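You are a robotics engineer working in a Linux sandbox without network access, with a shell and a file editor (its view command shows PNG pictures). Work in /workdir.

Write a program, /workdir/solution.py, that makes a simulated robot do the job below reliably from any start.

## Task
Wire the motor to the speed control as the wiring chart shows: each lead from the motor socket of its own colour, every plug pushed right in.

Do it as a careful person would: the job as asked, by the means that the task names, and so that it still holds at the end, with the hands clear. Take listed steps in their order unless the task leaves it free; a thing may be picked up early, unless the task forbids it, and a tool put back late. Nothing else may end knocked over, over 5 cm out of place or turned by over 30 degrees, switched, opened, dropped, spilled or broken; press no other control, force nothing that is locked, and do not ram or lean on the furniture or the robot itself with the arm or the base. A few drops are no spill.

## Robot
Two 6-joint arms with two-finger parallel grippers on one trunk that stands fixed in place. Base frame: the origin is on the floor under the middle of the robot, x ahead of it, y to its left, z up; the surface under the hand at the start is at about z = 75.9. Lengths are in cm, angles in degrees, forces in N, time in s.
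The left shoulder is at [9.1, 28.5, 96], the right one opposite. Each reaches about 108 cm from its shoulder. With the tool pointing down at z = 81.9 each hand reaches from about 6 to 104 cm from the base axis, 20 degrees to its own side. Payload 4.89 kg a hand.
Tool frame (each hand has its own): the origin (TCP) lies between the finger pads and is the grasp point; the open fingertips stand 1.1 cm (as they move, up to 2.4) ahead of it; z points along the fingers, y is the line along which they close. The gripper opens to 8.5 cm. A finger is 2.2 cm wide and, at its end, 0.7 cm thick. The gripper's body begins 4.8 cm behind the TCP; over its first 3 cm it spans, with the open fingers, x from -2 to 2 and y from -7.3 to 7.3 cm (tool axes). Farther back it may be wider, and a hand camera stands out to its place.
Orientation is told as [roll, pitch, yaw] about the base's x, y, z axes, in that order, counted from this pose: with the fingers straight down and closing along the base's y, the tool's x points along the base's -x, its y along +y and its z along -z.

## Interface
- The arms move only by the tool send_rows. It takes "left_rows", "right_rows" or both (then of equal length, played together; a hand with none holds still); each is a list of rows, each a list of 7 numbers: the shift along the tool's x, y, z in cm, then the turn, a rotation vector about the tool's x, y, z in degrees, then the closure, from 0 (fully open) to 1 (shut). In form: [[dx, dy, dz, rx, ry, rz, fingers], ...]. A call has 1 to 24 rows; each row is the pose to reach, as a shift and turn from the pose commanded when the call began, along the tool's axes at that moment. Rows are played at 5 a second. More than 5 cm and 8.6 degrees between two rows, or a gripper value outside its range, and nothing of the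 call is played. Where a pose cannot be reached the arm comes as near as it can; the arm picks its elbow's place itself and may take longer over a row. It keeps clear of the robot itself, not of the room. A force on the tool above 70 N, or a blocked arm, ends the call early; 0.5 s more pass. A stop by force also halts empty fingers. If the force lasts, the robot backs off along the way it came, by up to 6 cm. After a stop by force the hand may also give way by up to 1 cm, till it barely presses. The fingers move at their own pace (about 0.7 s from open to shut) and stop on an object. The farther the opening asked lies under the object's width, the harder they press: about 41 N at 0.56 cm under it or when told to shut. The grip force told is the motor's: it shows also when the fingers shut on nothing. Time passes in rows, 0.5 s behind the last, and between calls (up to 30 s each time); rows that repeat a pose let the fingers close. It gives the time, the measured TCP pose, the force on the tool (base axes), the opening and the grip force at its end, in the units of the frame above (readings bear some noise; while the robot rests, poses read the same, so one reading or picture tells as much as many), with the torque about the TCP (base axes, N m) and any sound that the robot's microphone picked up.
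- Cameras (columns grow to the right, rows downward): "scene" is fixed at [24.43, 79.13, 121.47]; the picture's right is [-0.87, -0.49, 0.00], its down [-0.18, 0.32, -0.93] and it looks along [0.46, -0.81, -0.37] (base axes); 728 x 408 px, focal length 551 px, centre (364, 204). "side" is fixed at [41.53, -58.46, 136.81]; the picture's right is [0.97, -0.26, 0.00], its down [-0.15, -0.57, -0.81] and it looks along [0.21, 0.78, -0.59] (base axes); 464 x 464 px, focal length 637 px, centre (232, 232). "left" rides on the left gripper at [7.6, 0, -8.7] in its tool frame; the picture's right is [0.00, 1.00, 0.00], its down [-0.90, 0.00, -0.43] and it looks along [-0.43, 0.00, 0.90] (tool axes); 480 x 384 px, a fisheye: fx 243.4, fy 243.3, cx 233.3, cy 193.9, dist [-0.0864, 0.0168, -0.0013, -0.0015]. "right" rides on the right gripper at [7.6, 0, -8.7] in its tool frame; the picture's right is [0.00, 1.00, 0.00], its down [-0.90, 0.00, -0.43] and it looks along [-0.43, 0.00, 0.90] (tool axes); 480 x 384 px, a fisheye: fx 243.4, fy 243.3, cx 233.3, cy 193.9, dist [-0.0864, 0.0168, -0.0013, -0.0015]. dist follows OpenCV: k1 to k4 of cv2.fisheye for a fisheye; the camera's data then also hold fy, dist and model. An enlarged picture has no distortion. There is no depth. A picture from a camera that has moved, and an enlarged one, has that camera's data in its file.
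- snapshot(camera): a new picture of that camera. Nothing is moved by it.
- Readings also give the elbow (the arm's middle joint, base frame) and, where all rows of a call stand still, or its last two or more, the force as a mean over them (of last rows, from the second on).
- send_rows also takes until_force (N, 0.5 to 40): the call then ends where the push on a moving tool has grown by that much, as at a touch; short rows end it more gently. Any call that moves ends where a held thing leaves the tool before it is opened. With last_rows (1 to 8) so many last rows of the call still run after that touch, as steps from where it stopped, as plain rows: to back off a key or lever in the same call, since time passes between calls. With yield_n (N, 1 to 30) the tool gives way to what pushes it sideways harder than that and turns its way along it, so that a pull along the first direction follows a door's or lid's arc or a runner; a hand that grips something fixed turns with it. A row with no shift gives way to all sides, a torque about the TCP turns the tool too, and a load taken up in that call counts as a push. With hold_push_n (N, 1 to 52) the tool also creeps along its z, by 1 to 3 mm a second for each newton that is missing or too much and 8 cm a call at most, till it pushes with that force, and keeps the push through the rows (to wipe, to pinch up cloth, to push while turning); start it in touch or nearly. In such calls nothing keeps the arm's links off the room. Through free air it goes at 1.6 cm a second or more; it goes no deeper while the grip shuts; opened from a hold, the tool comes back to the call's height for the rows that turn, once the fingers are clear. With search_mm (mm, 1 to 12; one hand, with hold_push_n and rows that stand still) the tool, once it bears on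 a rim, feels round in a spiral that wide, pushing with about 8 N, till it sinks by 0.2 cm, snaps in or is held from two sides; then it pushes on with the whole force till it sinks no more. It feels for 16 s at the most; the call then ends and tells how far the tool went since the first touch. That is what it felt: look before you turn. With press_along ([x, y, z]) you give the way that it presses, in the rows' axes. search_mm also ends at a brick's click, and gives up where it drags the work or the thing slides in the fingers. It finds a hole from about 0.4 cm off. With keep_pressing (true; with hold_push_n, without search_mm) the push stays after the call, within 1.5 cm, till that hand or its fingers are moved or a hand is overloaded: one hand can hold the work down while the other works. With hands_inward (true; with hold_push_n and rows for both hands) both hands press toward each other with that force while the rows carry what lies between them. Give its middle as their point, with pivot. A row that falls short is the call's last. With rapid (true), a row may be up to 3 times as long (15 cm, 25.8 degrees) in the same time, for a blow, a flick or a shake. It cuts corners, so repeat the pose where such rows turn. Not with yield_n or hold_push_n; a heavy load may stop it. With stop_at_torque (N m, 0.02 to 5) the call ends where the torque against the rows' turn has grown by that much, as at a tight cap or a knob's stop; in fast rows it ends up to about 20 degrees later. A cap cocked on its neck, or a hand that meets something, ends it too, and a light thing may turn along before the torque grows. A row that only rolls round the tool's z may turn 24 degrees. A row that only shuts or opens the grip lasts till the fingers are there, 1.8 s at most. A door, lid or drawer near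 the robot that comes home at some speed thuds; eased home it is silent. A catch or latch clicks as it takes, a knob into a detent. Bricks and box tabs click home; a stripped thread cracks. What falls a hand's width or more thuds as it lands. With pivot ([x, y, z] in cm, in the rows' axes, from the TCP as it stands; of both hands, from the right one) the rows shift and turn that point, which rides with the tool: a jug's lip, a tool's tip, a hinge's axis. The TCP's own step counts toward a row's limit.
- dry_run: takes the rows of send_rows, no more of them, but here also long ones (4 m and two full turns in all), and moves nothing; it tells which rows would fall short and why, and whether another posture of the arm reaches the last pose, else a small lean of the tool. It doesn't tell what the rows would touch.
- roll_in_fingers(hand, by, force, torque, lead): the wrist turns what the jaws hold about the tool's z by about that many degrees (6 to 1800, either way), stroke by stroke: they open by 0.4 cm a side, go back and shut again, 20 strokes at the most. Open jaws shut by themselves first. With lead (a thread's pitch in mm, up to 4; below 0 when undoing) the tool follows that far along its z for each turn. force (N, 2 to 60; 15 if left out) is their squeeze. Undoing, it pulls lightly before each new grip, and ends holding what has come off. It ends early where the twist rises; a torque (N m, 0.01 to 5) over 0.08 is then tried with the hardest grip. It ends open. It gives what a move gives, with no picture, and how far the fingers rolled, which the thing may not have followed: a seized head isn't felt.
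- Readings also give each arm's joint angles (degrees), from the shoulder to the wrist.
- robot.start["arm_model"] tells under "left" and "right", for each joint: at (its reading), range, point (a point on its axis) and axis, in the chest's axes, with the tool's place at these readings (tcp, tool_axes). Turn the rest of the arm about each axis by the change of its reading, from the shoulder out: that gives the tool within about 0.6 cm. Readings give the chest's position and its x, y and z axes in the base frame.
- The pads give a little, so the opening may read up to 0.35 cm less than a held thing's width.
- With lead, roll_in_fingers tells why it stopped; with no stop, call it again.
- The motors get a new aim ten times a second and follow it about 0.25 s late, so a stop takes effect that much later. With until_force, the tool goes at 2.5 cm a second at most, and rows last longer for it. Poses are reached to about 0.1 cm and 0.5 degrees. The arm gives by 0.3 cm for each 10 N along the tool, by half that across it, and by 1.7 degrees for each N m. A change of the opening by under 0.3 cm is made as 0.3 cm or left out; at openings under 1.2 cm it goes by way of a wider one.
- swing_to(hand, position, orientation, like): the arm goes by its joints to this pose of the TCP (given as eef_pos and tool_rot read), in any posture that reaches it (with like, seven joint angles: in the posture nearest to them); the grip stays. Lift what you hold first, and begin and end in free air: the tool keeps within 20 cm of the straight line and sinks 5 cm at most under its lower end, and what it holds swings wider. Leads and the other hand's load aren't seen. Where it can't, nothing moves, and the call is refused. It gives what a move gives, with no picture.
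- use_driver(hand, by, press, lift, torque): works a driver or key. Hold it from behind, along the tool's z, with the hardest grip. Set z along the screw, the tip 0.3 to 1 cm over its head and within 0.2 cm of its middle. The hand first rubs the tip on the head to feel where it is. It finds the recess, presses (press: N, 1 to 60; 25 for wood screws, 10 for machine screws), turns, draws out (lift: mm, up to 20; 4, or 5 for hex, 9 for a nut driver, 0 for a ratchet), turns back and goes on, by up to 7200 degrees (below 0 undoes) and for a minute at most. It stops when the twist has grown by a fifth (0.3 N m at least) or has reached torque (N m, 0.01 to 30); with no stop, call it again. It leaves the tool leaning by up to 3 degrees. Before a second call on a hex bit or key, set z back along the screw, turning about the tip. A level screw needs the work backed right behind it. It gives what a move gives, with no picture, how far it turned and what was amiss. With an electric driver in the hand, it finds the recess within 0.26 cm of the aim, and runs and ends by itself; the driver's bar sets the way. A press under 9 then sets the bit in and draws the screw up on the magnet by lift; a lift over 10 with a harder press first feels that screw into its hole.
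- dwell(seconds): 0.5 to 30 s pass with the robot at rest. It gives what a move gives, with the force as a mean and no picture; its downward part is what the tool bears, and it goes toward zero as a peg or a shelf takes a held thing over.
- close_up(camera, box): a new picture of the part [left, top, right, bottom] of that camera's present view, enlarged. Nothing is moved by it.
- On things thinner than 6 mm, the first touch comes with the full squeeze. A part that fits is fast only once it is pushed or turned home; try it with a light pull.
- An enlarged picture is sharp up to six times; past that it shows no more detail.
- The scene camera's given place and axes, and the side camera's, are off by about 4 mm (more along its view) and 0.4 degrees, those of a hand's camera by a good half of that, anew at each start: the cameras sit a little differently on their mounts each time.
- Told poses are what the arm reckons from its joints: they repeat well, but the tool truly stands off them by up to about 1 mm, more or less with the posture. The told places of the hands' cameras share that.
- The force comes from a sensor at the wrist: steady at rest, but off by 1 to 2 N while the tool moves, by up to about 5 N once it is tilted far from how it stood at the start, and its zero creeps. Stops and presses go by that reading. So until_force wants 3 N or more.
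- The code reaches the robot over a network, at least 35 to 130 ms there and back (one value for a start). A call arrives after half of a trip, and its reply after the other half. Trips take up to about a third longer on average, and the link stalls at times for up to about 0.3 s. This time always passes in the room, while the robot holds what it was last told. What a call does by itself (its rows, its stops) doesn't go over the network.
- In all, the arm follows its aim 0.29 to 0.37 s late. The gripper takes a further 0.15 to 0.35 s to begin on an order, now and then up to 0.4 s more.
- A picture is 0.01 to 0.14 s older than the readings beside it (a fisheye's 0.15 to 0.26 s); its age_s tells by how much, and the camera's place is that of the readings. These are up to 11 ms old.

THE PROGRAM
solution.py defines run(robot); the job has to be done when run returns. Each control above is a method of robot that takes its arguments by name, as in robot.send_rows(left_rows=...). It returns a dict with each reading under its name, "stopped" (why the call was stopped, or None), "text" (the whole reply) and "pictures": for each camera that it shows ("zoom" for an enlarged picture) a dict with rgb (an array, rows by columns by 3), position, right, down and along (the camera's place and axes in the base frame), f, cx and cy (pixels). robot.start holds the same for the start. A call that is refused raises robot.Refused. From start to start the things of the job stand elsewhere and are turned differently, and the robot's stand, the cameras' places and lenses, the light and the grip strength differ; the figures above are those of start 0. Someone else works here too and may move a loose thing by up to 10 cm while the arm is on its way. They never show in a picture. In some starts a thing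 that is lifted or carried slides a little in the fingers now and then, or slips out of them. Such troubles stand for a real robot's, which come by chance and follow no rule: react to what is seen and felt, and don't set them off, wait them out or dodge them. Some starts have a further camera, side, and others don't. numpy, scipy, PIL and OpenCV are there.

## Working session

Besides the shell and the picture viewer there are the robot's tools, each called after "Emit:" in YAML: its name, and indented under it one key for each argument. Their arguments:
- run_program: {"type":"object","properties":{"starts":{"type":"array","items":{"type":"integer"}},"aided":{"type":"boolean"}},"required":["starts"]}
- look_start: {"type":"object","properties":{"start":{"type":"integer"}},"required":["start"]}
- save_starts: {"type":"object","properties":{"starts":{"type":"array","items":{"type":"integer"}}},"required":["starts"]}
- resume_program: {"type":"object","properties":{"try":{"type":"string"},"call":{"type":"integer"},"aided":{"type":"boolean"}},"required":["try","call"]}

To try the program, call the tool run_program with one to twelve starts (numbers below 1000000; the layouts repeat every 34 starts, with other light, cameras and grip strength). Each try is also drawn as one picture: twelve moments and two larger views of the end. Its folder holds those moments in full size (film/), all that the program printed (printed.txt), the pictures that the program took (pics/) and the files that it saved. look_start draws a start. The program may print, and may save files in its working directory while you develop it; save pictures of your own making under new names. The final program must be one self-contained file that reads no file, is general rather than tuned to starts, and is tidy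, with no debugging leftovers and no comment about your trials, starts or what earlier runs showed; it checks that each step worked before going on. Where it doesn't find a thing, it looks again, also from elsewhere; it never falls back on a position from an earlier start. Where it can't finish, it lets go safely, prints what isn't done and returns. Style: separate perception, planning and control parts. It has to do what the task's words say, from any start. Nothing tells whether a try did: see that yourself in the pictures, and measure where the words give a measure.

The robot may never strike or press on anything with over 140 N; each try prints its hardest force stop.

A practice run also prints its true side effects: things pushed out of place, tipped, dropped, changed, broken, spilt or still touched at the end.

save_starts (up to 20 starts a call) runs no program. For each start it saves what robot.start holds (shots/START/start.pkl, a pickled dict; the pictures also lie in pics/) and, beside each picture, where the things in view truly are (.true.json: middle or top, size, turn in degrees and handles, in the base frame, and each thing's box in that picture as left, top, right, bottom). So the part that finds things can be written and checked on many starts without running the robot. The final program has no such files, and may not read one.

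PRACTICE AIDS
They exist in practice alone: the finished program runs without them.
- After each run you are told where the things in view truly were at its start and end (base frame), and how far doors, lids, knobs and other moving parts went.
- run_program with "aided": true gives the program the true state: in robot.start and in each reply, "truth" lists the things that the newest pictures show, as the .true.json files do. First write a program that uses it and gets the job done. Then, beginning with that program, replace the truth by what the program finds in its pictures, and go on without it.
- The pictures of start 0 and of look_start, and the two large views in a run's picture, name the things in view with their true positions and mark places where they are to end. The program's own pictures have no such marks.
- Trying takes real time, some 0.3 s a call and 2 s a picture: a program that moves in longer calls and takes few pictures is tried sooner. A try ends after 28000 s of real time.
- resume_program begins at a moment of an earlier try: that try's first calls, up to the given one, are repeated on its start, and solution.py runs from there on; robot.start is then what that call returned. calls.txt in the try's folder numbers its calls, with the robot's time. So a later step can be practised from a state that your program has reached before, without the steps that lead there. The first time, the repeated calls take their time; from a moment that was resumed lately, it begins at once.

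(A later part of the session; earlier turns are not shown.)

Emit:
run_program:
  starts: [154,151,187,112,190,124,145,113,148,140,157,141]

```text
start 154: the program ran to its end; ended at 474 s after 231 calls; force stops 0; side effects: none; picture: runs/036_start154/film.png
truly, at the start (base frame, cm): yellow patch lead middle [63.3, -10.1, 76.2]; yellow plug middle [63.6, 10.4, 76.5], turned 68.0 degrees; yellow plug middle [62.9, -30.6, 76.5], turned -86.0 degrees; white patch lead middle [66.8, 4.5, 76.2]; white plug middle [67.0, 25.0, 76.5], turned 74.0 degrees; white plug middle [66.5, -16.0, 76.5], turned -95.0 degrees; black patch lead middle [61.2, -1.5, 76.2]; black plug middle [61.3, 19.0, 76.5], turned 79.0 degrees; black plug middle [60.9, -22.0, 76.5], turned -88.0 degrees; blue patch lead middle [75.9, 10.4, 76.2]; blue plug middle [79.1, 30.7, 76.5], turned 117.0 degrees; blue plug middle [74.1, -10.0, 76.5], turned -118.0 degrees; red patch lead middle [71.5, -7.9, 76.2]; red plug middle [73.6, 12.5, 76.5], turned 90.0 degrees; red plug middle [69.6, -28.3, 76.5], turned -101.0 degrees
truly, at the end (base frame, cm): yellow patch lead middle [67.6, -7.4, 78.6]; yellow plug middle [76.2, 5.9, 79.9], turned 43.0 degrees; yellow plug middle [76.2, -20.7, 79.9], turned -63.0 degrees; white patch lead middle [67.9, 3.5, 78.1]; white plug middle [76.2, 16.7, 79.9], turned -161.0 degrees; white plug middle [76.2, -9.9, 79.9], turned -25.0 degrees; black patch lead middle [66.1, -7.4, 78.4]; black plug middle [76.2, 2.3, 79.9], turned -8.0 degrees; black plug middle [76.2, -17.1, 79.9], turned 0.0 degrees; blue patch lead middle [66.3, 3.6, 77.9]; blue plug middle [76.2, 13.1, 79.9], turned -179.0 degrees; blue plug middle [76.2, -6.3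, 79.9], turned 95.0 degrees; red patch lead middle [66.9, -2.5, 77.7]; red plug middle [76.2, 9.5, 79.9], turned -91.0 degrees; red plug middle [76.2, -13.5, 79.9], turned -75.0 degrees
truly, parts that move: meter switch turns from 0 (shut) to 90 (open) degrees: 0 at the start, 0 to 0 on the way, 0 at the end; red mains switch turns from 0 (shut) to 90 (open) degrees: 0 at the start, 0 to 0 on the way, 0 at the end

start 151: the program ran to its end; ended at 660 s after 338 calls; force stops 0; side effects: none; picture: runs/036_start151/film.png
truly, at the start (base frame, cm): yellow patch lead middle [61.7, -1.8, 76.2]; yellow plug middle [60.8, 18.7, 76.5], turned 71.0 degrees; yellow plug middle [62.6, -22.3, 76.5], turned -83.0 degrees; white patch lead middle [65.9, 0.2, 76.2]; white plug middle [65.8, 20.7, 76.5], turned 74.0 degrees; white plug middle [65.8, -20.3, 76.5], turned -94.0 degrees; black patch lead middle [68.0, -9.3, 76.2]; black plug middle [69.4, 11.2, 76.5], turned 76.0 degrees; black plug middle [66.6, -29.7, 76.5], turned -91.0 degrees; blue patch lead middle [70.7, -0.4, 76.2]; blue plug middle [70.0, 20.1, 76.5], turned 119.0 degrees; blue plug middle [71.5, -20.8, 76.5], turned -102.0 degrees; red patch lead middle [74.8, -0.3, 76.2]; red plug middle [74.3, 20.1, 76.5], turned 97.0 degrees; red plug middle [75.5, -20.8, 76.5], turned -94.0 degrees
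truly, at the end (base frame, cm): yellow patch lead middle [67.8, -7.4, 78.3]; yellow plug middle [76.2, 5.9, 79.9], turned 93.0 degrees; yellow plug middle [76.1, -20.7, 79.9], turned -137.0 degrees; white patch lead middle [67.6, 3.3, 78.3]; white plug middle [76.2, 16.7, 79.9], turned 75.0 degrees; white plug middle [76.2, -9.9, 79.9], turned -64.0 degrees; black patch lead middle [66.3, -7.5, 77.6]; black plug middle [76.2, 2.3, 79.9], turned -146.0 degrees; black plug middle [76.2, -17.1, 79.9], turned -147.0 degrees; blue patch lead middle [66.9, 2.8, 78.2]; blue plug middle [76.2, 13.1, 79.9], turned -25.0 degrees; blue plug middle [76.2, -6.3, 79.9], turned 137.0 degrees; red patch lead middle [67.0, -1.8, 77.8]; red plug middle [76.2, 9.5, 79.9], turned -79.0 degrees; red plug middle [76.2, -13.5, 79.9], turned -100.0 degrees
truly, parts that move: meter switch turns from 0 (shut) to 90 (open) degrees: 0 at the start, 0 to 0 on the way, 0 at the end; red mains switch turns from 0 (shut) to 90 (open) degrees: 0 at the start, 0 to 0 on the way, 0 at the end

start 187: the program ran to its end; ended at 532 s after 258 calls; force stops 0; side effects: none; picture: runs/036_start187/film.png
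truly, at the start (base frame, cm): yellow patch lead middle [72.6, -18.4, 76.2]; yellow plug middle [66.9, 1.0, 76.5], turned 112.0 degrees; yellow plug middle [79.4, -37.7, 76.5], turned -58.0 degrees; white patch lead middle [70.6, 2.2, 76.3]; white plug middle [73.1, 22.6, 76.5], turned -38.0 degrees; white plug middle [67.1, -18.0, 76.6], turned -102.0 degrees; black patch lead middle [73.1, -12.8, 76.3]; black plug middle [73.2, 7.7, 76.5], turned 44.0 degrees; black plug middle [74.2, -33.1, 76.5], turned -81.0 degrees; blue patch lead middle [77.8, 0.1, 76.2]; blue plug middle [80.0, 20.5, 76.5], turned 113.0 degrees; blue plug middle [77.1, -20.3, 76.5], turned -136.0 degrees; red patch lead middle [78.4, -8.6, 76.3]; red plug middle [77.4, 11.9, 76.6], turned 96.0 degrees; red plug middle [78.5, -29.1, 76.5], turned -80.0 degrees
truly, at the end (base frame, cm): yellow patch lead middle [73.0, -12.2, 77.6]; yellow plug middle [81.2, 0.9, 79.9], turned -176.0 degrees; yellow plug middle [81.2, -25.7, 79.9], turned 91.0 degrees; white patch lead middle [73.1, -1.8, 77.6]; white plug middle [81.2, 11.7, 79.9], turned -115.0 degrees; white plug middle [81.2, -14.9, 79.9], turned 124.0 degrees; black patch lead middle [72.3, -12.9, 77.9]; black plug middle [81.2, -2.7, 79.9], turned -161.0 degrees; black plug middle [81.2, -22.1, 79.9], turned -161.0 degrees; blue patch lead middle [74.3, -0.5, 77.4]; blue plug middle [81.2, 8.1, 79.9], turned -169.0 degrees; blue plug middle [81.2, -11.3, 79.9], turned 102.0 degrees; red patch lead middle [74.4, -5.9, 78.2]; red plug middle [81.2, 4.5, 79.9], turned 90.0 degrees; red plug middle [81.2, -18.5, 79.9], turned -90.0 degrees
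truly, parts that move: meter switch turns from 0 (shut) to 90 (open) degrees: 0 at the start, 0 to 0 on the way, 0 at the end; red mains switch turns from 0 (shut) to 90 (open) degrees: 0 at the start, 0 to 0 on the way, 0 at the end

start 112: the program ran to its end; ended at 500 s after 238 calls; force stops 0; side effects: none; picture: runs/036_start112/film.png
truly, at the start (base frame, cm): yellow patch lead middle [67.6, -17.1, 76.2]; yellow plug middle [68.3, 3.4, 76.5], turned 66.0 degrees; yellow plug middle [66.8, -37.6, 76.5], turned -87.0 degrees; white patch lead middle [70.9, -4.3, 76.2]; white plug middle [70.5, 16.2, 76.5], turned 76.0 degrees; white plug middle [71.3, -24.8, 76.5], turned -95.0 degrees; black patch lead middle [72.6, -15.3, 76.2]; black plug middle [73.2, 5.2, 76.5], turned 77.0 degrees; black plug middle [71.9, -35.7, 76.5], turned -89.0 degrees; blue patch lead middle [76.8, -0.2, 76.2]; blue plug middle [76.8, 20.3, 76.5], turned 117.0 degrees; blue plug middle [76.9, -20.7, 76.5], turned -104.0 degrees; red patch lead middle [78.8, -11.0, 76.2]; red plug middle [80.9, 9.4, 76.5], turned 90.0 degrees; red plug middle [76.8, -31.4, 76.5], turned -102.0 degrees
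truly, at the end (base frame, cm): yellow patch lead middle [72.6, -17.3, 78.8]; yellow plug middle [81.2, -4.1, 79.9], turned 26.0 degrees; yellow plug middle [81.2, -30.7, 79.9], turned -123.0 degrees; white patch lead middle [72.7, -6.5, 78.6]; white plug middle [81.2, 6.7, 79.9], turned -91.0 degrees; white plug middle [81.2, -19.9, 79.9], turned 111.0 degrees; black patch lead middle [71.3, -17.3, 77.8]; black plug middle [81.2, -7.7, 79.9], turned 112.0 degrees; black plug middle [81.2, -27.1, 79.9], turned 11.0 degrees; blue patch lead middle [71.5, -6.6, 77.8]; blue plug middle [81.2, 3.1, 79.9], turned -128.0 degrees; blue plug middle [81.2, -16.3, 79.9], turned 128.0 degrees; red patch lead middle [71.9, -12.0, 77.9]; red plug middle [81.2, -0.5, 79.9], turned -71.0 degrees; red plug middle [81.2, -23.5, 79.9], turned 101.0 degrees
truly, parts that move: meter switch turns from 0 (shut) to 90 (open) degrees: 0 at the start, 0 to 0 on the way, 0 at the end; red mains switch turns from 0 (shut) to 90 (open) degrees: 0 at the start, 0 to 0 on the way, 0 at the end

start 190: the program ran to its end; ended at 571 s after 276 calls; force stops 0; side effects: none; picture: runs/036_start190/film.png
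truly, at the start (base frame, cm): yellow patch lead middle [67.1, 7.1, 76.2]; yellow plug middle [67.4, 27.6, 76.5], turned 67.0 degrees; yellow plug middle [66.7, -13.4, 76.5], turned -86.0 degrees; white patch lead middle [71.8, 15.5, 76.2]; white plug middle [73.3, 35.9, 76.5], turned 70.0 degrees; white plug middle [70.3, -5.0, 76.5], turned -98.0 degrees; black patch lead middle [76.6, 18.3, 76.2]; black plug middle [78.3, 38.7, 76.5], turned 128.0 degrees; black plug middle [73.7, -2.0, 76.5], turned -109.0 degrees; blue patch lead middle [76.6, 10.2, 76.3]; blue plug middle [74.3, 30.4, 76.5], turned 85.0 degrees; blue plug middle [76.8, -10.3, 76.5], turned -81.0 degrees; red patch lead middle [80.5, 3.6, 76.2]; red plug middle [80.0, 24.1, 76.5], turned 97.0 degrees; red plug middle [81.1, -16.9, 76.5], turned -94.0 degrees
truly, at the end (base frame, cm): yellow patch lead middle [72.5, 2.7, 79.0]; yellow plug middle [81.2, 15.9, 79.9], turned 1.0 degrees; yellow plug middle [81.2, -10.7, 79.9], turned -43.0 degrees; white patch lead middle [72.9, 13.8, 78.6]; white plug middle [81.2, 26.7, 79.9], turned -131.0 degrees; white plug middle [81.2, 0.1, 79.9], turned -2.0 degrees; black patch lead middle [73.0, 4.9, 77.7]; black plug middle [81.2, 12.3, 79.9], turned 0.0 degrees; black plug middle [81.2, -7.1, 79.9], turned 153.0 degrees; blue patch lead middle [72.0, 11.5, 78.0]; blue plug middle [81.2, 23.1, 79.9], turned 98.0 degrees; blue plug middle [81.2, 3.7, 79.9], turned 128.0 degrees; red patch lead middle [72.0, 7.2, 78.0]; red plug middle [81.2, 19.5, 79.9], turned -177.0 degrees; red plug middle [81.2, -3.5, 79.9], turned -72.0 degrees
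truly, parts that move: meter switch turns from 0 (shut) to 90 (open) degrees: 0 at the start, 0 to 0 on the way, 0 at the end; red mains switch turns from 0 (shut) to 90 (open) degrees: 0 at the start, 0 to 0 on the way, 0 at the end

start 124: the program ran to its end; ended at 746 s after 371 calls; force stops 0; side effects: none; picture: runs/036_start124/film.png
truly, at the start (base frame, cm): yellow patch lead middle [66.1, -17.9, 76.2]; yellow plug middle [66.4, 2.5, 76.5], turned 67.0 degrees; yellow plug middle [65.7, -38.4, 76.5], turned -86.0 degrees; white patch lead middle [70.8, -3.4, 76.2]; white plug middle [71.2, 17.1, 76.5], turned 73.0 degrees; white plug middle [70.4, -23.9, 76.5], turned -95.0 degrees; black patch lead middle [72.7, -18.2, 76.2]; black plug middle [73.5, 2.3, 76.5], turned 77.0 degrees; black plug middle [71.8, -38.6, 76.5], turned -90.0 degrees; blue patch lead middle [75.7, -4.5, 76.2]; blue plug middle [75.0, 16.0, 76.5], turned 119.0 degrees; blue plug middle [76.3, -25.0, 76.5], turned -103.0 degrees; red patch lead middle [81.0, -10.2, 76.2]; red plug middle [81.2, 10.3, 76.5], turned 95.0 degrees; red plug middle [81.0, -30.7, 76.5], turned -96.0 degrees
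truly, at the end (base frame, cm): yellow patch lead middle [72.6, -17.4, 78.7]; yellow plug middle [81.2, -4.1, 79.9], turned -31.0 degrees; yellow plug middle [81.2, -30.7, 79.9], turned -13.0 degrees; white patch lead middle [72.6, -6.4, 78.4]; white plug middle [81.2, 6.7, 79.9], turned 133.0 degrees; white plug middle [81.2, -19.9, 79.9], turned -45.0 degrees; black patch lead middle [71.4, -17.7, 77.8]; black plug middle [81.2, -7.7, 79.9], turned 122.0 degrees; black plug middle [81.2, -27.1, 79.9], turned 12.0 degrees; blue patch lead middle [71.7, -7.0, 78.0]; blue plug middle [81.2, 3.1, 79.9], turned -83.0 degrees; blue plug middle [81.2, -16.3, 79.9], turned 164.0 degrees; red patch lead middle [73.5, -10.7, 78.0]; red plug middle [81.2, -0.5, 79.9], turned 29.0 degrees; red plug middle [81.2, -23.5, 79.9], turned 142.0 degrees
truly, parts that move: meter switch turns from 0 (shut) to 90 (open) degrees: 0 at the start, 0 to 0 on the way, 0 at the end; red mains switch turns from 0 (shut) to 90 (open) degrees: 0 at the start, 0 to 0 on the way, 0 at the end

start 145: the program ran to its end; ended at 448 s after 218 calls; force stops 0; side effects: none; picture: runs/036_start145/film.png
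truly, at the start (base frame, cm): yellow patch lead middle [42.7, 37.5, 76.2]; yellow plug middle [28.8, 52.5, 76.5], turned 110.0 degrees; yellow plug middle [56.7, 22.5, 76.5], turned -8.0 degrees; white patch lead middle [37.1, 41.7, 76.2]; white plug middle [22.7, 56.3, 76.5], turned 119.0 degrees; white plug middle [51.4, 27.0, 76.5], turned -90.0 degrees; black patch lead middle [53.9, 36.9, 76.2]; black plug middle [39.0, 51.0, 76.5], turned 126.0 degrees; black plug middle [68.8, 22.7, 76.5], turned -41.0 degrees; blue patch lead middle [49.1, 48.8, 76.3]; blue plug middle [36.2, 64.6, 76.5], turned -156.0 degrees; blue plug middle [61.6, 32.7, 76.6], turned -49.0 degrees; red patch lead middle [53.5, 42.8, 76.3]; red plug middle [39.4, 57.6, 76.5], turned -162.0 degrees; red plug middle [67.9, 28.2, 76.5], turned -119.0 degrees; meter switch middle [62.0, 67.6, 78.2], turned to 0.0 degrees (shut 0.0, open 90.0)
truly, at the end (base frame, cm): yellow patch lead middle [52.8, 35.7, 78.8]; yellow plug middle [49.7, 51.0, 79.9], turned 130.0 degrees; yellow plug middle [68.5, 32.2, 79.9], turned 63.0 degrees; white patch lead middle [45.3, 43.3, 78.7]; white plug middle [42.1, 58.6, 79.9], turned 140.0 degrees; white plug middle [60.9, 39.8, 79.9], turned 18.0 degrees; black patch lead middle [52.1, 34.5, 77.9]; black plug middle [52.3, 48.4, 79.9], turned -56.0 degrees; black plug middle [66.0, 34.7, 79.9], turned -7.0 degrees; blue patch lead middle [44.6, 42.0, 77.8]; blue plug middle [44.6, 56.1, 79.9], turned -47.0 degrees; blue plug middle [58.3, 42.3, 79.9], turned 164.0 degrees; red patch lead middle [49.0, 38.5, 77.8]; red plug middle [47.2, 53.5, 79.9], turned -45.0 degrees; red plug middle [63.4, 37.3, 79.9], turned 135.0 degrees
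truly, parts that move: meter switch turns from 0 (shut) to 90 (open) degrees: 0 at the start, 0 to 0 on the way, 0 at the end; red mains switch turns from 0 (shut) to 90 (open) degrees: 0 at the start, 0 to 0 on the way, 0 at the end

start 113: the program ran to its end; ended at 513 s after 249 calls; force stops 0; side effects: none; picture: runs/036_start113/film.png
truly, at the start (base frame, cm): yellow patch lead middle [67.3, -15.9, 76.2]; yellow plug middle [66.3, 4.5, 76.5], turned 71.0 degrees; yellow plug middle [68.3, -36.4, 76.5], turned -85.0 degrees; white patch lead middle [69.7, -8.0, 76.2]; white plug middle [70.3, 12.5, 76.5], turned 72.0 degrees; white plug middle [69.0, -28.5, 76.5], turned -89.0 degrees; black patch lead middle [73.0, -11.4, 76.2]; black plug middle [73.6, 9.1, 76.5], turned 78.0 degrees; black plug middle [72.3, -31.9, 76.5], turned -89.0 degrees; blue patch lead middle [77.2, 5.5, 76.2]; blue plug middle [73.4, 25.6, 76.5], turned 120.0 degrees; blue plug middle [81.6, -14.5, 76.5], turned -117.0 degrees; red patch lead middle [78.9, -11.3, 76.3]; red plug middle [79.5, 9.0, 76.5], turned 86.0 degrees; red plug middle [80.6, -31.3, 76.5], turned -118.0 degrees
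truly, at the end (base frame, cm): yellow patch lead middle [72.6, -12.1, 78.7]; yellow plug middle [81.2, 0.9, 79.9], turned 78.0 degrees; yellow plug middle [81.2, -25.7, 79.9], turned -56.0 degrees; white patch lead middle [72.7, -1.7, 78.6]; white plug middle [81.2, 11.7, 79.9], turned 78.0 degrees; white plug middle [81.2, -14.9, 79.9], turned -86.0 degrees; black patch lead middle [71.2, -12.5, 77.8]; black plug middle [81.1, -2.7, 79.9], turned 128.0 degrees; black plug middle [81.2, -22.1, 79.9], turned -166.0 degrees; blue patch lead middle [71.4, -0.9, 77.6]; blue plug middle [81.2, 8.1, 79.9], turned 125.0 degrees; blue plug middle [81.2, -11.3, 79.9], turned 82.0 degrees; red patch lead middle [71.8, -7.2, 78.1]; red plug middle [81.2, 4.5, 79.9], turned -67.0 degrees; red plug middle [81.2, -18.5, 79.9], turned 90.0 degrees
truly, parts that move: meter switch turns from 0 (shut) to 90 (open) degrees: 0 at the start, 0 to 0 on the way, 0 at the end; red mains switch turns from 0 (shut) to 90 (open) degrees: 0 at the start, 0 to 0 on the way, 0 at the end

start 148: the program ran to its end; ended at 543 s after 271 calls; force stops 0; side effects: none; picture: runs/036_start148/film.png
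truly, at the start (base frame, cm): yellow patch lead middle [63.1, -3.3, 76.2]; yellow plug middle [63.3, 17.2, 76.5], turned 57.0 degrees; yellow plug middle [63.4, -23.8, 76.5], turned -83.0 degrees; white patch lead middle [70.1, 12.8, 76.3]; white plug middle [75.7, 32.1, 76.5], turned 47.0 degrees; white plug middle [64.1, -6.3, 76.5], turned -99.0 degrees; black patch lead middle [66.5, 3.2, 76.2]; black plug middle [67.0, 23.7, 76.5], turned 78.0 degrees; black plug middle [67.5, -17.2, 76.5], turned -87.0 degrees; blue patch lead middle [70.8, 8.5, 76.3]; blue plug middle [70.9, 29.0, 76.5], turned 99.0 degrees; blue plug middle [70.5, -12.0, 76.5], turned -123.0 degrees; red patch lead middle [74.0, 0.1, 76.2]; red plug middle [75.7, 20.5, 76.5], turned 90.0 degrees; red plug middle [72.4, -20.4, 76.5], turned -101.0 degrees
truly, at the end (base frame, cm): yellow patch lead middle [67.6, -2.4, 78.7]; yellow plug middle [76.2, 10.9, 79.9], turned 16.0 degrees; yellow plug middle [76.2, -15.7, 79.9], turned -120.0 degrees; white patch lead middle [67.7, 8.4, 78.4]; white plug middle [76.2, 21.7, 79.9], turned 132.0 degrees; white plug middle [76.2, -4.9, 79.9], turned -138.0 degrees; black patch lead middle [66.2, -2.4, 77.9]; black plug middle [76.2, 7.3, 79.9], turned 76.0 degrees; black plug middle [76.2, -12.1, 79.9], turned 127.0 degrees; blue patch lead middle [66.4, 7.7, 77.7]; blue plug middle [76.2, 18.1, 79.9], turned 149.0 degrees; blue plug middle [76.2, -1.3, 79.9], turned 115.0 degrees; red patch lead middle [66.9, 2.6, 77.8]; red plug middle [76.2, 14.5, 79.9], turned 124.0 degrees; red plug middle [76.2, -8.5, 79.9], turned -105.0 degrees
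truly, parts that move: meter switch turns from 0 (shut) to 90 (open) degrees: 0 at the start, 0 to 0 on the way, 0 at the end; red mains switch turns from 0 (shut) to 90 (open) degrees: 0 at the start, 0 to 0 on the way, 0 at the end

start 140: the program ran to its end; ended at 638 s after 306 calls; force stops 0; side effects: none; picture: runs/036_start140/film.png
truly, at the start (base frame, cm): yellow patch lead middle [37.2, -50.0, 76.3]; yellow plug middle [48.6, -33.2, 76.5], turned 51.0 degrees; yellow plug middle [25.6, -66.7, 76.5], turned -61.0 degrees; white patch lead middle [49.6, -39.2, 76.2]; white plug middle [64.4, -25.0, 76.5], turned -61.0 degrees; white plug middle [34.1, -52.5, 76.6], turned -145.0 degrees; black patch lead middle [41.4, -42.6, 76.2]; black plug middle [57.1, -29.6, 76.5], turned 27.0 degrees; black plug middle [26.1, -56.1, 76.5], turned -146.0 degrees; blue patch lead middle [50.3, -43.8, 76.2]; blue plug middle [64.6, -29.1, 76.5], turned 73.0 degrees; blue plug middle [36.0, -58.5, 76.5], turned -149.0 degrees; red patch lead middle [49.1, -51.6, 76.2]; red plug middle [63.8, -37.2, 76.5], turned 10.0 degrees; red plug middle [34.5, -65.9, 76.5], turned -170.0 degrees; hand brush middle [29.0, -120.9, 99.9], turned -131.0 degrees
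truly, at the end (base frame, cm): yellow patch lead middle [42.9, -45.9, 78.2]; yellow plug middle [58.1, -42.6, 79.9], turned -158.0 degrees; yellow plug middle [39.3, -61.4, 79.9], turned 58.0 degrees; white patch lead middle [50.3, -39.2, 77.6]; white plug middle [65.7, -35.0, 79.9], turned 94.0 degrees; white plug middle [46.9, -53.8, 79.9], turned -137.0 degrees; black patch lead middle [41.6, -45.0, 77.9]; black plug middle [55.5, -45.2, 79.9], turned -160.0 degrees; black plug middle [41.8, -58.9, 79.9], turned -134.0 degrees; blue patch lead middle [48.8, -38.5, 77.8]; blue plug middle [63.2, -37.5, 79.9], turned 120.0 degrees; blue plug middle [49.4, -51.3, 79.9], turned -137.0 degrees; red patch lead middle [47.3, -40.9, 78.0]; red plug middle [60.6, -40.1, 79.9], turned -177.0 degrees; red plug middle [44.3, -56.3, 79.9], turned 141.0 degrees
truly, parts that move: meter switch turns from 0 (shut) to 90 (open) degrees: 0 at the start, 0 to 0 on the way, 0 at the end; red mains switch turns from 0 (shut) to 90 (open) degrees: 0 at the start, 0 to 0 on the way, 0 at the end

start 157: the program ran to its end; ended at 461 s after 227 calls; force stops 0; side effects: none; picture: runs/036_start157/film.png
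truly, at the start (base frame, cm): yellow patch lead middle [62.1, -17.2, 76.2]; yellow plug middle [64.8, 3.1, 76.5], turned 54.0 degrees; yellow plug middle [61.1, -37.7, 76.5], turned -66.0 degrees; white patch lead middle [61.4, -6.8, 76.2]; white plug middle [63.0, 13.6, 76.5], turned 56.0 degrees; white plug middle [60.1, -27.2, 76.5], turned -107.0 degrees; black patch lead middle [68.6, -14.4, 76.2]; black plug middle [68.3, 6.1, 76.5], turned 80.0 degrees; black plug middle [68.8, -34.9, 76.5], turned -87.0 degrees; blue patch lead middle [74.6, -5.0, 76.2]; blue plug middle [77.4, 15.3, 76.5], turned 127.0 degrees; blue plug middle [71.3, -25.2, 76.5], turned -96.0 degrees; red patch lead middle [75.0, -17.8, 76.3]; red plug middle [72.7, 2.4, 76.6], turned 104.0 degrees; red plug middle [75.4, -38.3, 76.5], turned -108.0 degrees
truly, at the end (base frame, cm): yellow patch lead middle [67.7, -17.3, 78.6]; yellow plug middle [76.2, -4.1, 79.9], turned 60.0 degrees; yellow plug middle [76.2, -30.7, 79.9], turned -101.0 degrees; white patch lead middle [67.7, -6.6, 78.8]; white plug middle [76.2, 6.7, 79.9], turned -69.0 degrees; white plug middle [76.2, -19.9, 79.9], turned -55.0 degrees; black patch lead middle [66.3, -17.2, 77.8]; black plug middle [76.2, -7.7, 79.9], turned -18.0 degrees; black plug middle [76.2, -27.1, 79.9], turned 140.0 degrees; blue patch lead middle [66.3, -7.1, 77.8]; blue plug middle [76.2, 3.1, 79.9], turned -155.0 degrees; blue plug middle [76.2, -16.3, 79.9], turned 100.0 degrees; red patch lead middle [66.9, -12.3, 77.7]; red plug middle [76.2, -0.5, 79.9], turned -98.0 degrees; red plug middle [76.2, -23.5, 79.9], turned 95.0 degrees
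truly, parts that move: meter switch turns from 0 (shut) to 90 (open) degrees: 0 at the start, 0 to 0 on the way, 0 at the end; red mains switch turns from 0 (shut) to 90 (open) degrees: 0 at the start, 0 to 0 on the way, 0 at the end

start 141: the program ran to its end; ended at 569 s after 273 calls; force stops 0; side effects: none; picture: runs/036_start141/film.png
truly, at the start (base frame, cm): yellow patch lead middle [62.6, -9.3, 76.2]; yellow plug middle [60.7, 11.1, 76.5], turned 57.0 degrees; yellow plug middle [65.2, -29.6, 76.5], turned -95.0 degrees; white patch lead middle [63.5, 1.5, 76.2]; white plug middle [61.7, 22.0, 76.5], turned 67.0 degrees; white plug middle [65.1, -18.9, 76.5], turned -89.0 degrees; black patch lead middle [68.6, -0.1, 76.2]; black plug middle [68.2, 20.4, 76.5], turned 80.0 degrees; black plug middle [68.8, -20.6, 76.5], turned -87.0 degrees; blue patch lead middle [76.6, 8.1, 76.2]; blue plug middle [76.3, 28.7, 76.5], turned 142.0 degrees; blue plug middle [76.8, -12.4, 76.5], turned -133.0 degrees; red patch lead middle [74.8, -0.8, 76.2]; red plug middle [75.6, 19.6, 76.5], turned 91.0 degrees; red plug middle [75.6, -21.2, 76.5], turned -99.0 degrees
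truly, at the end (base frame, cm): yellow patch lead middle [67.6, -7.2, 78.8]; yellow plug middle [76.2, 5.9, 79.9], turned 37.0 degrees; yellow plug middle [76.2, -20.7, 79.9], turned -7.0 degrees; white patch lead middle [67.7, 3.6, 78.6]; white plug middle [76.2, 16.7, 79.9], turned -83.0 degrees; white plug middle [76.2, -9.9, 79.9], turned -50.0 degrees; black patch lead middle [66.6, -6.1, 78.1]; black plug middle [76.2, 2.3, 79.9], turned 16.0 degrees; black plug middle [76.2, -17.1, 79.9], turned -90.0 degrees; blue patch lead middle [66.3, 3.4, 77.7]; blue plug middle [76.2, 13.1, 79.9], turned -92.0 degrees; blue plug middle [76.2, -6.3, 79.9], turned -139.0 degrees; red patch lead middle [66.8, -2.3, 78.0]; red plug middle [76.2, 9.5, 79.9], turned 94.0 degrees; red plug middle [76.2, -13.5, 79.9], turned 76.0 degrees
truly, parts that move: meter switch turns from 0 (shut) to 90 (open) degrees: 0 at the start, 0 to 0 on the way, 0 at the end; red mains switch turns from 0 (shut) to 90 (open) degrees: 0 at the start, 0 to 0 on the way, 0 at the end
```

```bash
cd /workdir; python3 dev/odd.py runs/036* | cut -c1-400; grep -c "hidden  \[.\{5,\}" runs/036*/log.txt
```

```text
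== 036_start112 11 tries 
   S . . . .(t0) . . . . . .
== 036_start113 11 tries 
#9    [bla -8.9 4.5 88 0.9] control 0 | grasp right [2.4 0 0 ] | down [-0.05 -0.02 0.02] | grip 1.27 37.2 | held [0.03 -0.03 -0.03 -3.9] 1.12 | held [0.02 -0.04 -0.04 -4.93] 1.08 | held [0 -0.07 -0.04 -8.2] 1.14 | hole -0.06 1.29 | p0.17:0.46 push 0.74 | rock 1.4 True
#27 (t-6)   [blu -9.0 -19.2 -92 0.86] motor 1 | grasp right [2.4 0.13 0 ] | down [-0.05 -0.01 -0.05] | grip 1.27 37.8 | held [0.16 -0.06 0.05 2.9] 1.11 | held [0.14 -0.07 0.05 3.0] 1.05 | held [0.14 -0.05 0.05 3.03] 1.04 | hole -0.01 1.2 | p-0.13:0.53 push 1.18 | rock 1.54 True
   X . S X .h . . . . . .
== 036_start124 16 tries 
#41 (t-9)   [bla -9.2 1.5 -90 0.65] control 0 | grasp right [3.8 7.0 0 <[0 0 -2.52]|[0 0 -90]>] | down [0.08 0.02 -0.49] True | grip 0.68 14.1
#46 (t1)   [bla -8.0 2.7 89 0.8] control 1 | grasp right [2.4 0.37 0 ] | down [0.04 -0.02 0] | grip 1.51 27.0
#51 (t12)   [bla -8.0 0.8 -100 0.7] control 2 | grasp right [1.9 8.89 0 <[-0.1 0 -2.39]|[20 0 0]>] | down [0.01 0.07 -0.02] | grip 1.4 26.9 | held [-0.26 0.14 -0.05 -4.04] 0.35 True | held [-0.3 0.18 -0.03 -14.33] 0.35 True | held [-0.29 0.19 -0.03 -14.19] 0.34 True | spot -13.0 2.83
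#59 (t-15)   [red -13.2 7.5 87 0.83] control 1 | grasp right [2.4 0.26 0 ] | down [-0.02 0.03 0.03] | grip 1.31 26.8 | held [-0.07 0 -0.03 10.38] 1.03 | held [-0.06 0.02 -0.03 10.63] 1.01 | held [-0.08 0.01 -0.03 9.62] 1.0 | hole 0.03 1.25 | p0.03:0.02 p0.15:0.02 p-0.07:0.02 p0.3:0.01 p0.1:0.02 p0.06:0.01 p-0.26:0.01 held [0.55 -0.04 -0.79 4.86] 1.08 | held [0.13 -0.06 -0.34 9.77] 1.08 | held [0.1
   .h S S .h(t-6) X X X X .(t0) S .(t-1) . . . . .
== 036_start140 16 tries 
#32 (t9)   [red -8.6 11.9 79 1.12] control 1 | grasp right [1.9 6.55 0 <[0.25 0 -2.32]|[7.0 12.0 0]>] | down [-0.04 -0.03 -0.6] True
#37 (t-1)   [red -8.6 11.7 79 1.12] control 2 | grasp right [1.9 7.22 0 <[0.25 0 -2.23]|[14.0 0 0]>] | down [-0.01 -0.04 -0.58] True | grip 0 32.2
   S S .h(t-3) . X X S(t0) . . . . . . . S(t-1) .(t-1)
== 036_start141 13 tries 
   S .(t-7) S . .h S(t0) .(t-4) . . . .h . .
== 036_start145 10 tries 
   . . .h . . . . . . .
== 036_start148 12 tries 
   S S(t-1) .h(t0) . .h .(t-8) .h . . . .h p2h
== 036_start151 14 tries 
#66    [whi -11.5 -29.9 -88 0.65] motor 0
#84    [yel -14.1 -34.1 -70 1.09] motor 0 | grasp right [2.4 0 0 ] | down [0 0.03 0.01] | grip 1.28 38.8 | held [0.09 0.02 0.06 -0.86] 1.14 | hole 0 1.29 | p-0.07:0.52 push 1.47 True | haul white None
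#101    [whi -11.5 -29.9 -88 0.65] motor 1 | haul white None
#116    [whi -11.5 -29.9 -88 0.65] motor 2
   . S .(t-2) .h . .h . . X . X X X .he(t-3)
== 036_start154 10 tries 
   . .h . . . . . .e(t0) . .
== 036_start157 10 tries 
   . . .h .h . . . . . .
== 036_start187 12 tries 
#25 (t0)   [yel -5.4 -35.4 -59 0.79] motor 0 | grasp right [1.9 3.3 -2.5 <[0.7 0 -2.22]|[0 0 0]>] | down [0.07 -0.02 -0.01] | grip 0.65 23.5
   . . S X . .h(t-1) . .(t-2) . . . .h
== 036_start190 13 tries 
#9    [red -2.4 4.5 90 0.78] control 0 | grasp left [1.9 4.61 0 <[0.25 0 -2.39]|[20 0 0]>] | down [0.03 0.04 -0.32] True | ! @2 the held thing left the tool| grip 0 35.4
   X S(t-17) .h(t0) S .(t-2) .h . . . . . . .
runs/036_start112/log.txt:3
runs/036_start113/log.txt:4
runs/036_start124/log.txt:4
runs/036_start140/log.txt:6
runs/036_start141/log.txt:6
runs/036_start145/log.txt:1
runs/036_start148/log.txt:4
runs/036_start151/log.txt:3
runs/036_start154/log.txt:3
runs/036_start157/log.txt:1
runs/036_start187/log.txt:4
runs/036_start190/log.txt:2
```

```bash
cd /workdir && wc -l src/* && ls runs | tail -30
```

```text
  108 src/10_head.py
  111 src/20_picture.py
  151 src/30_boxes.py
  257 src/40_plugs.py
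   88 src/50_reach.py
  278 src/60_plan.py
  139 src/70_arm.py
  481 src/80_job.py
 1613 total
029_start87
030_start77
031_start122
032_start77
033_start106
033_start107
033_start110
033_start111
033_start114
033_start117
033_start118
033_start120
033_start121
033_start123
033_start153
033_start156
034_start120
035_start120
036_start112
036_start113
036_start124
036_start140
036_start141
036_start145
036_start148
036_start151
036_start154
036_start157
036_start187
036_start190
```

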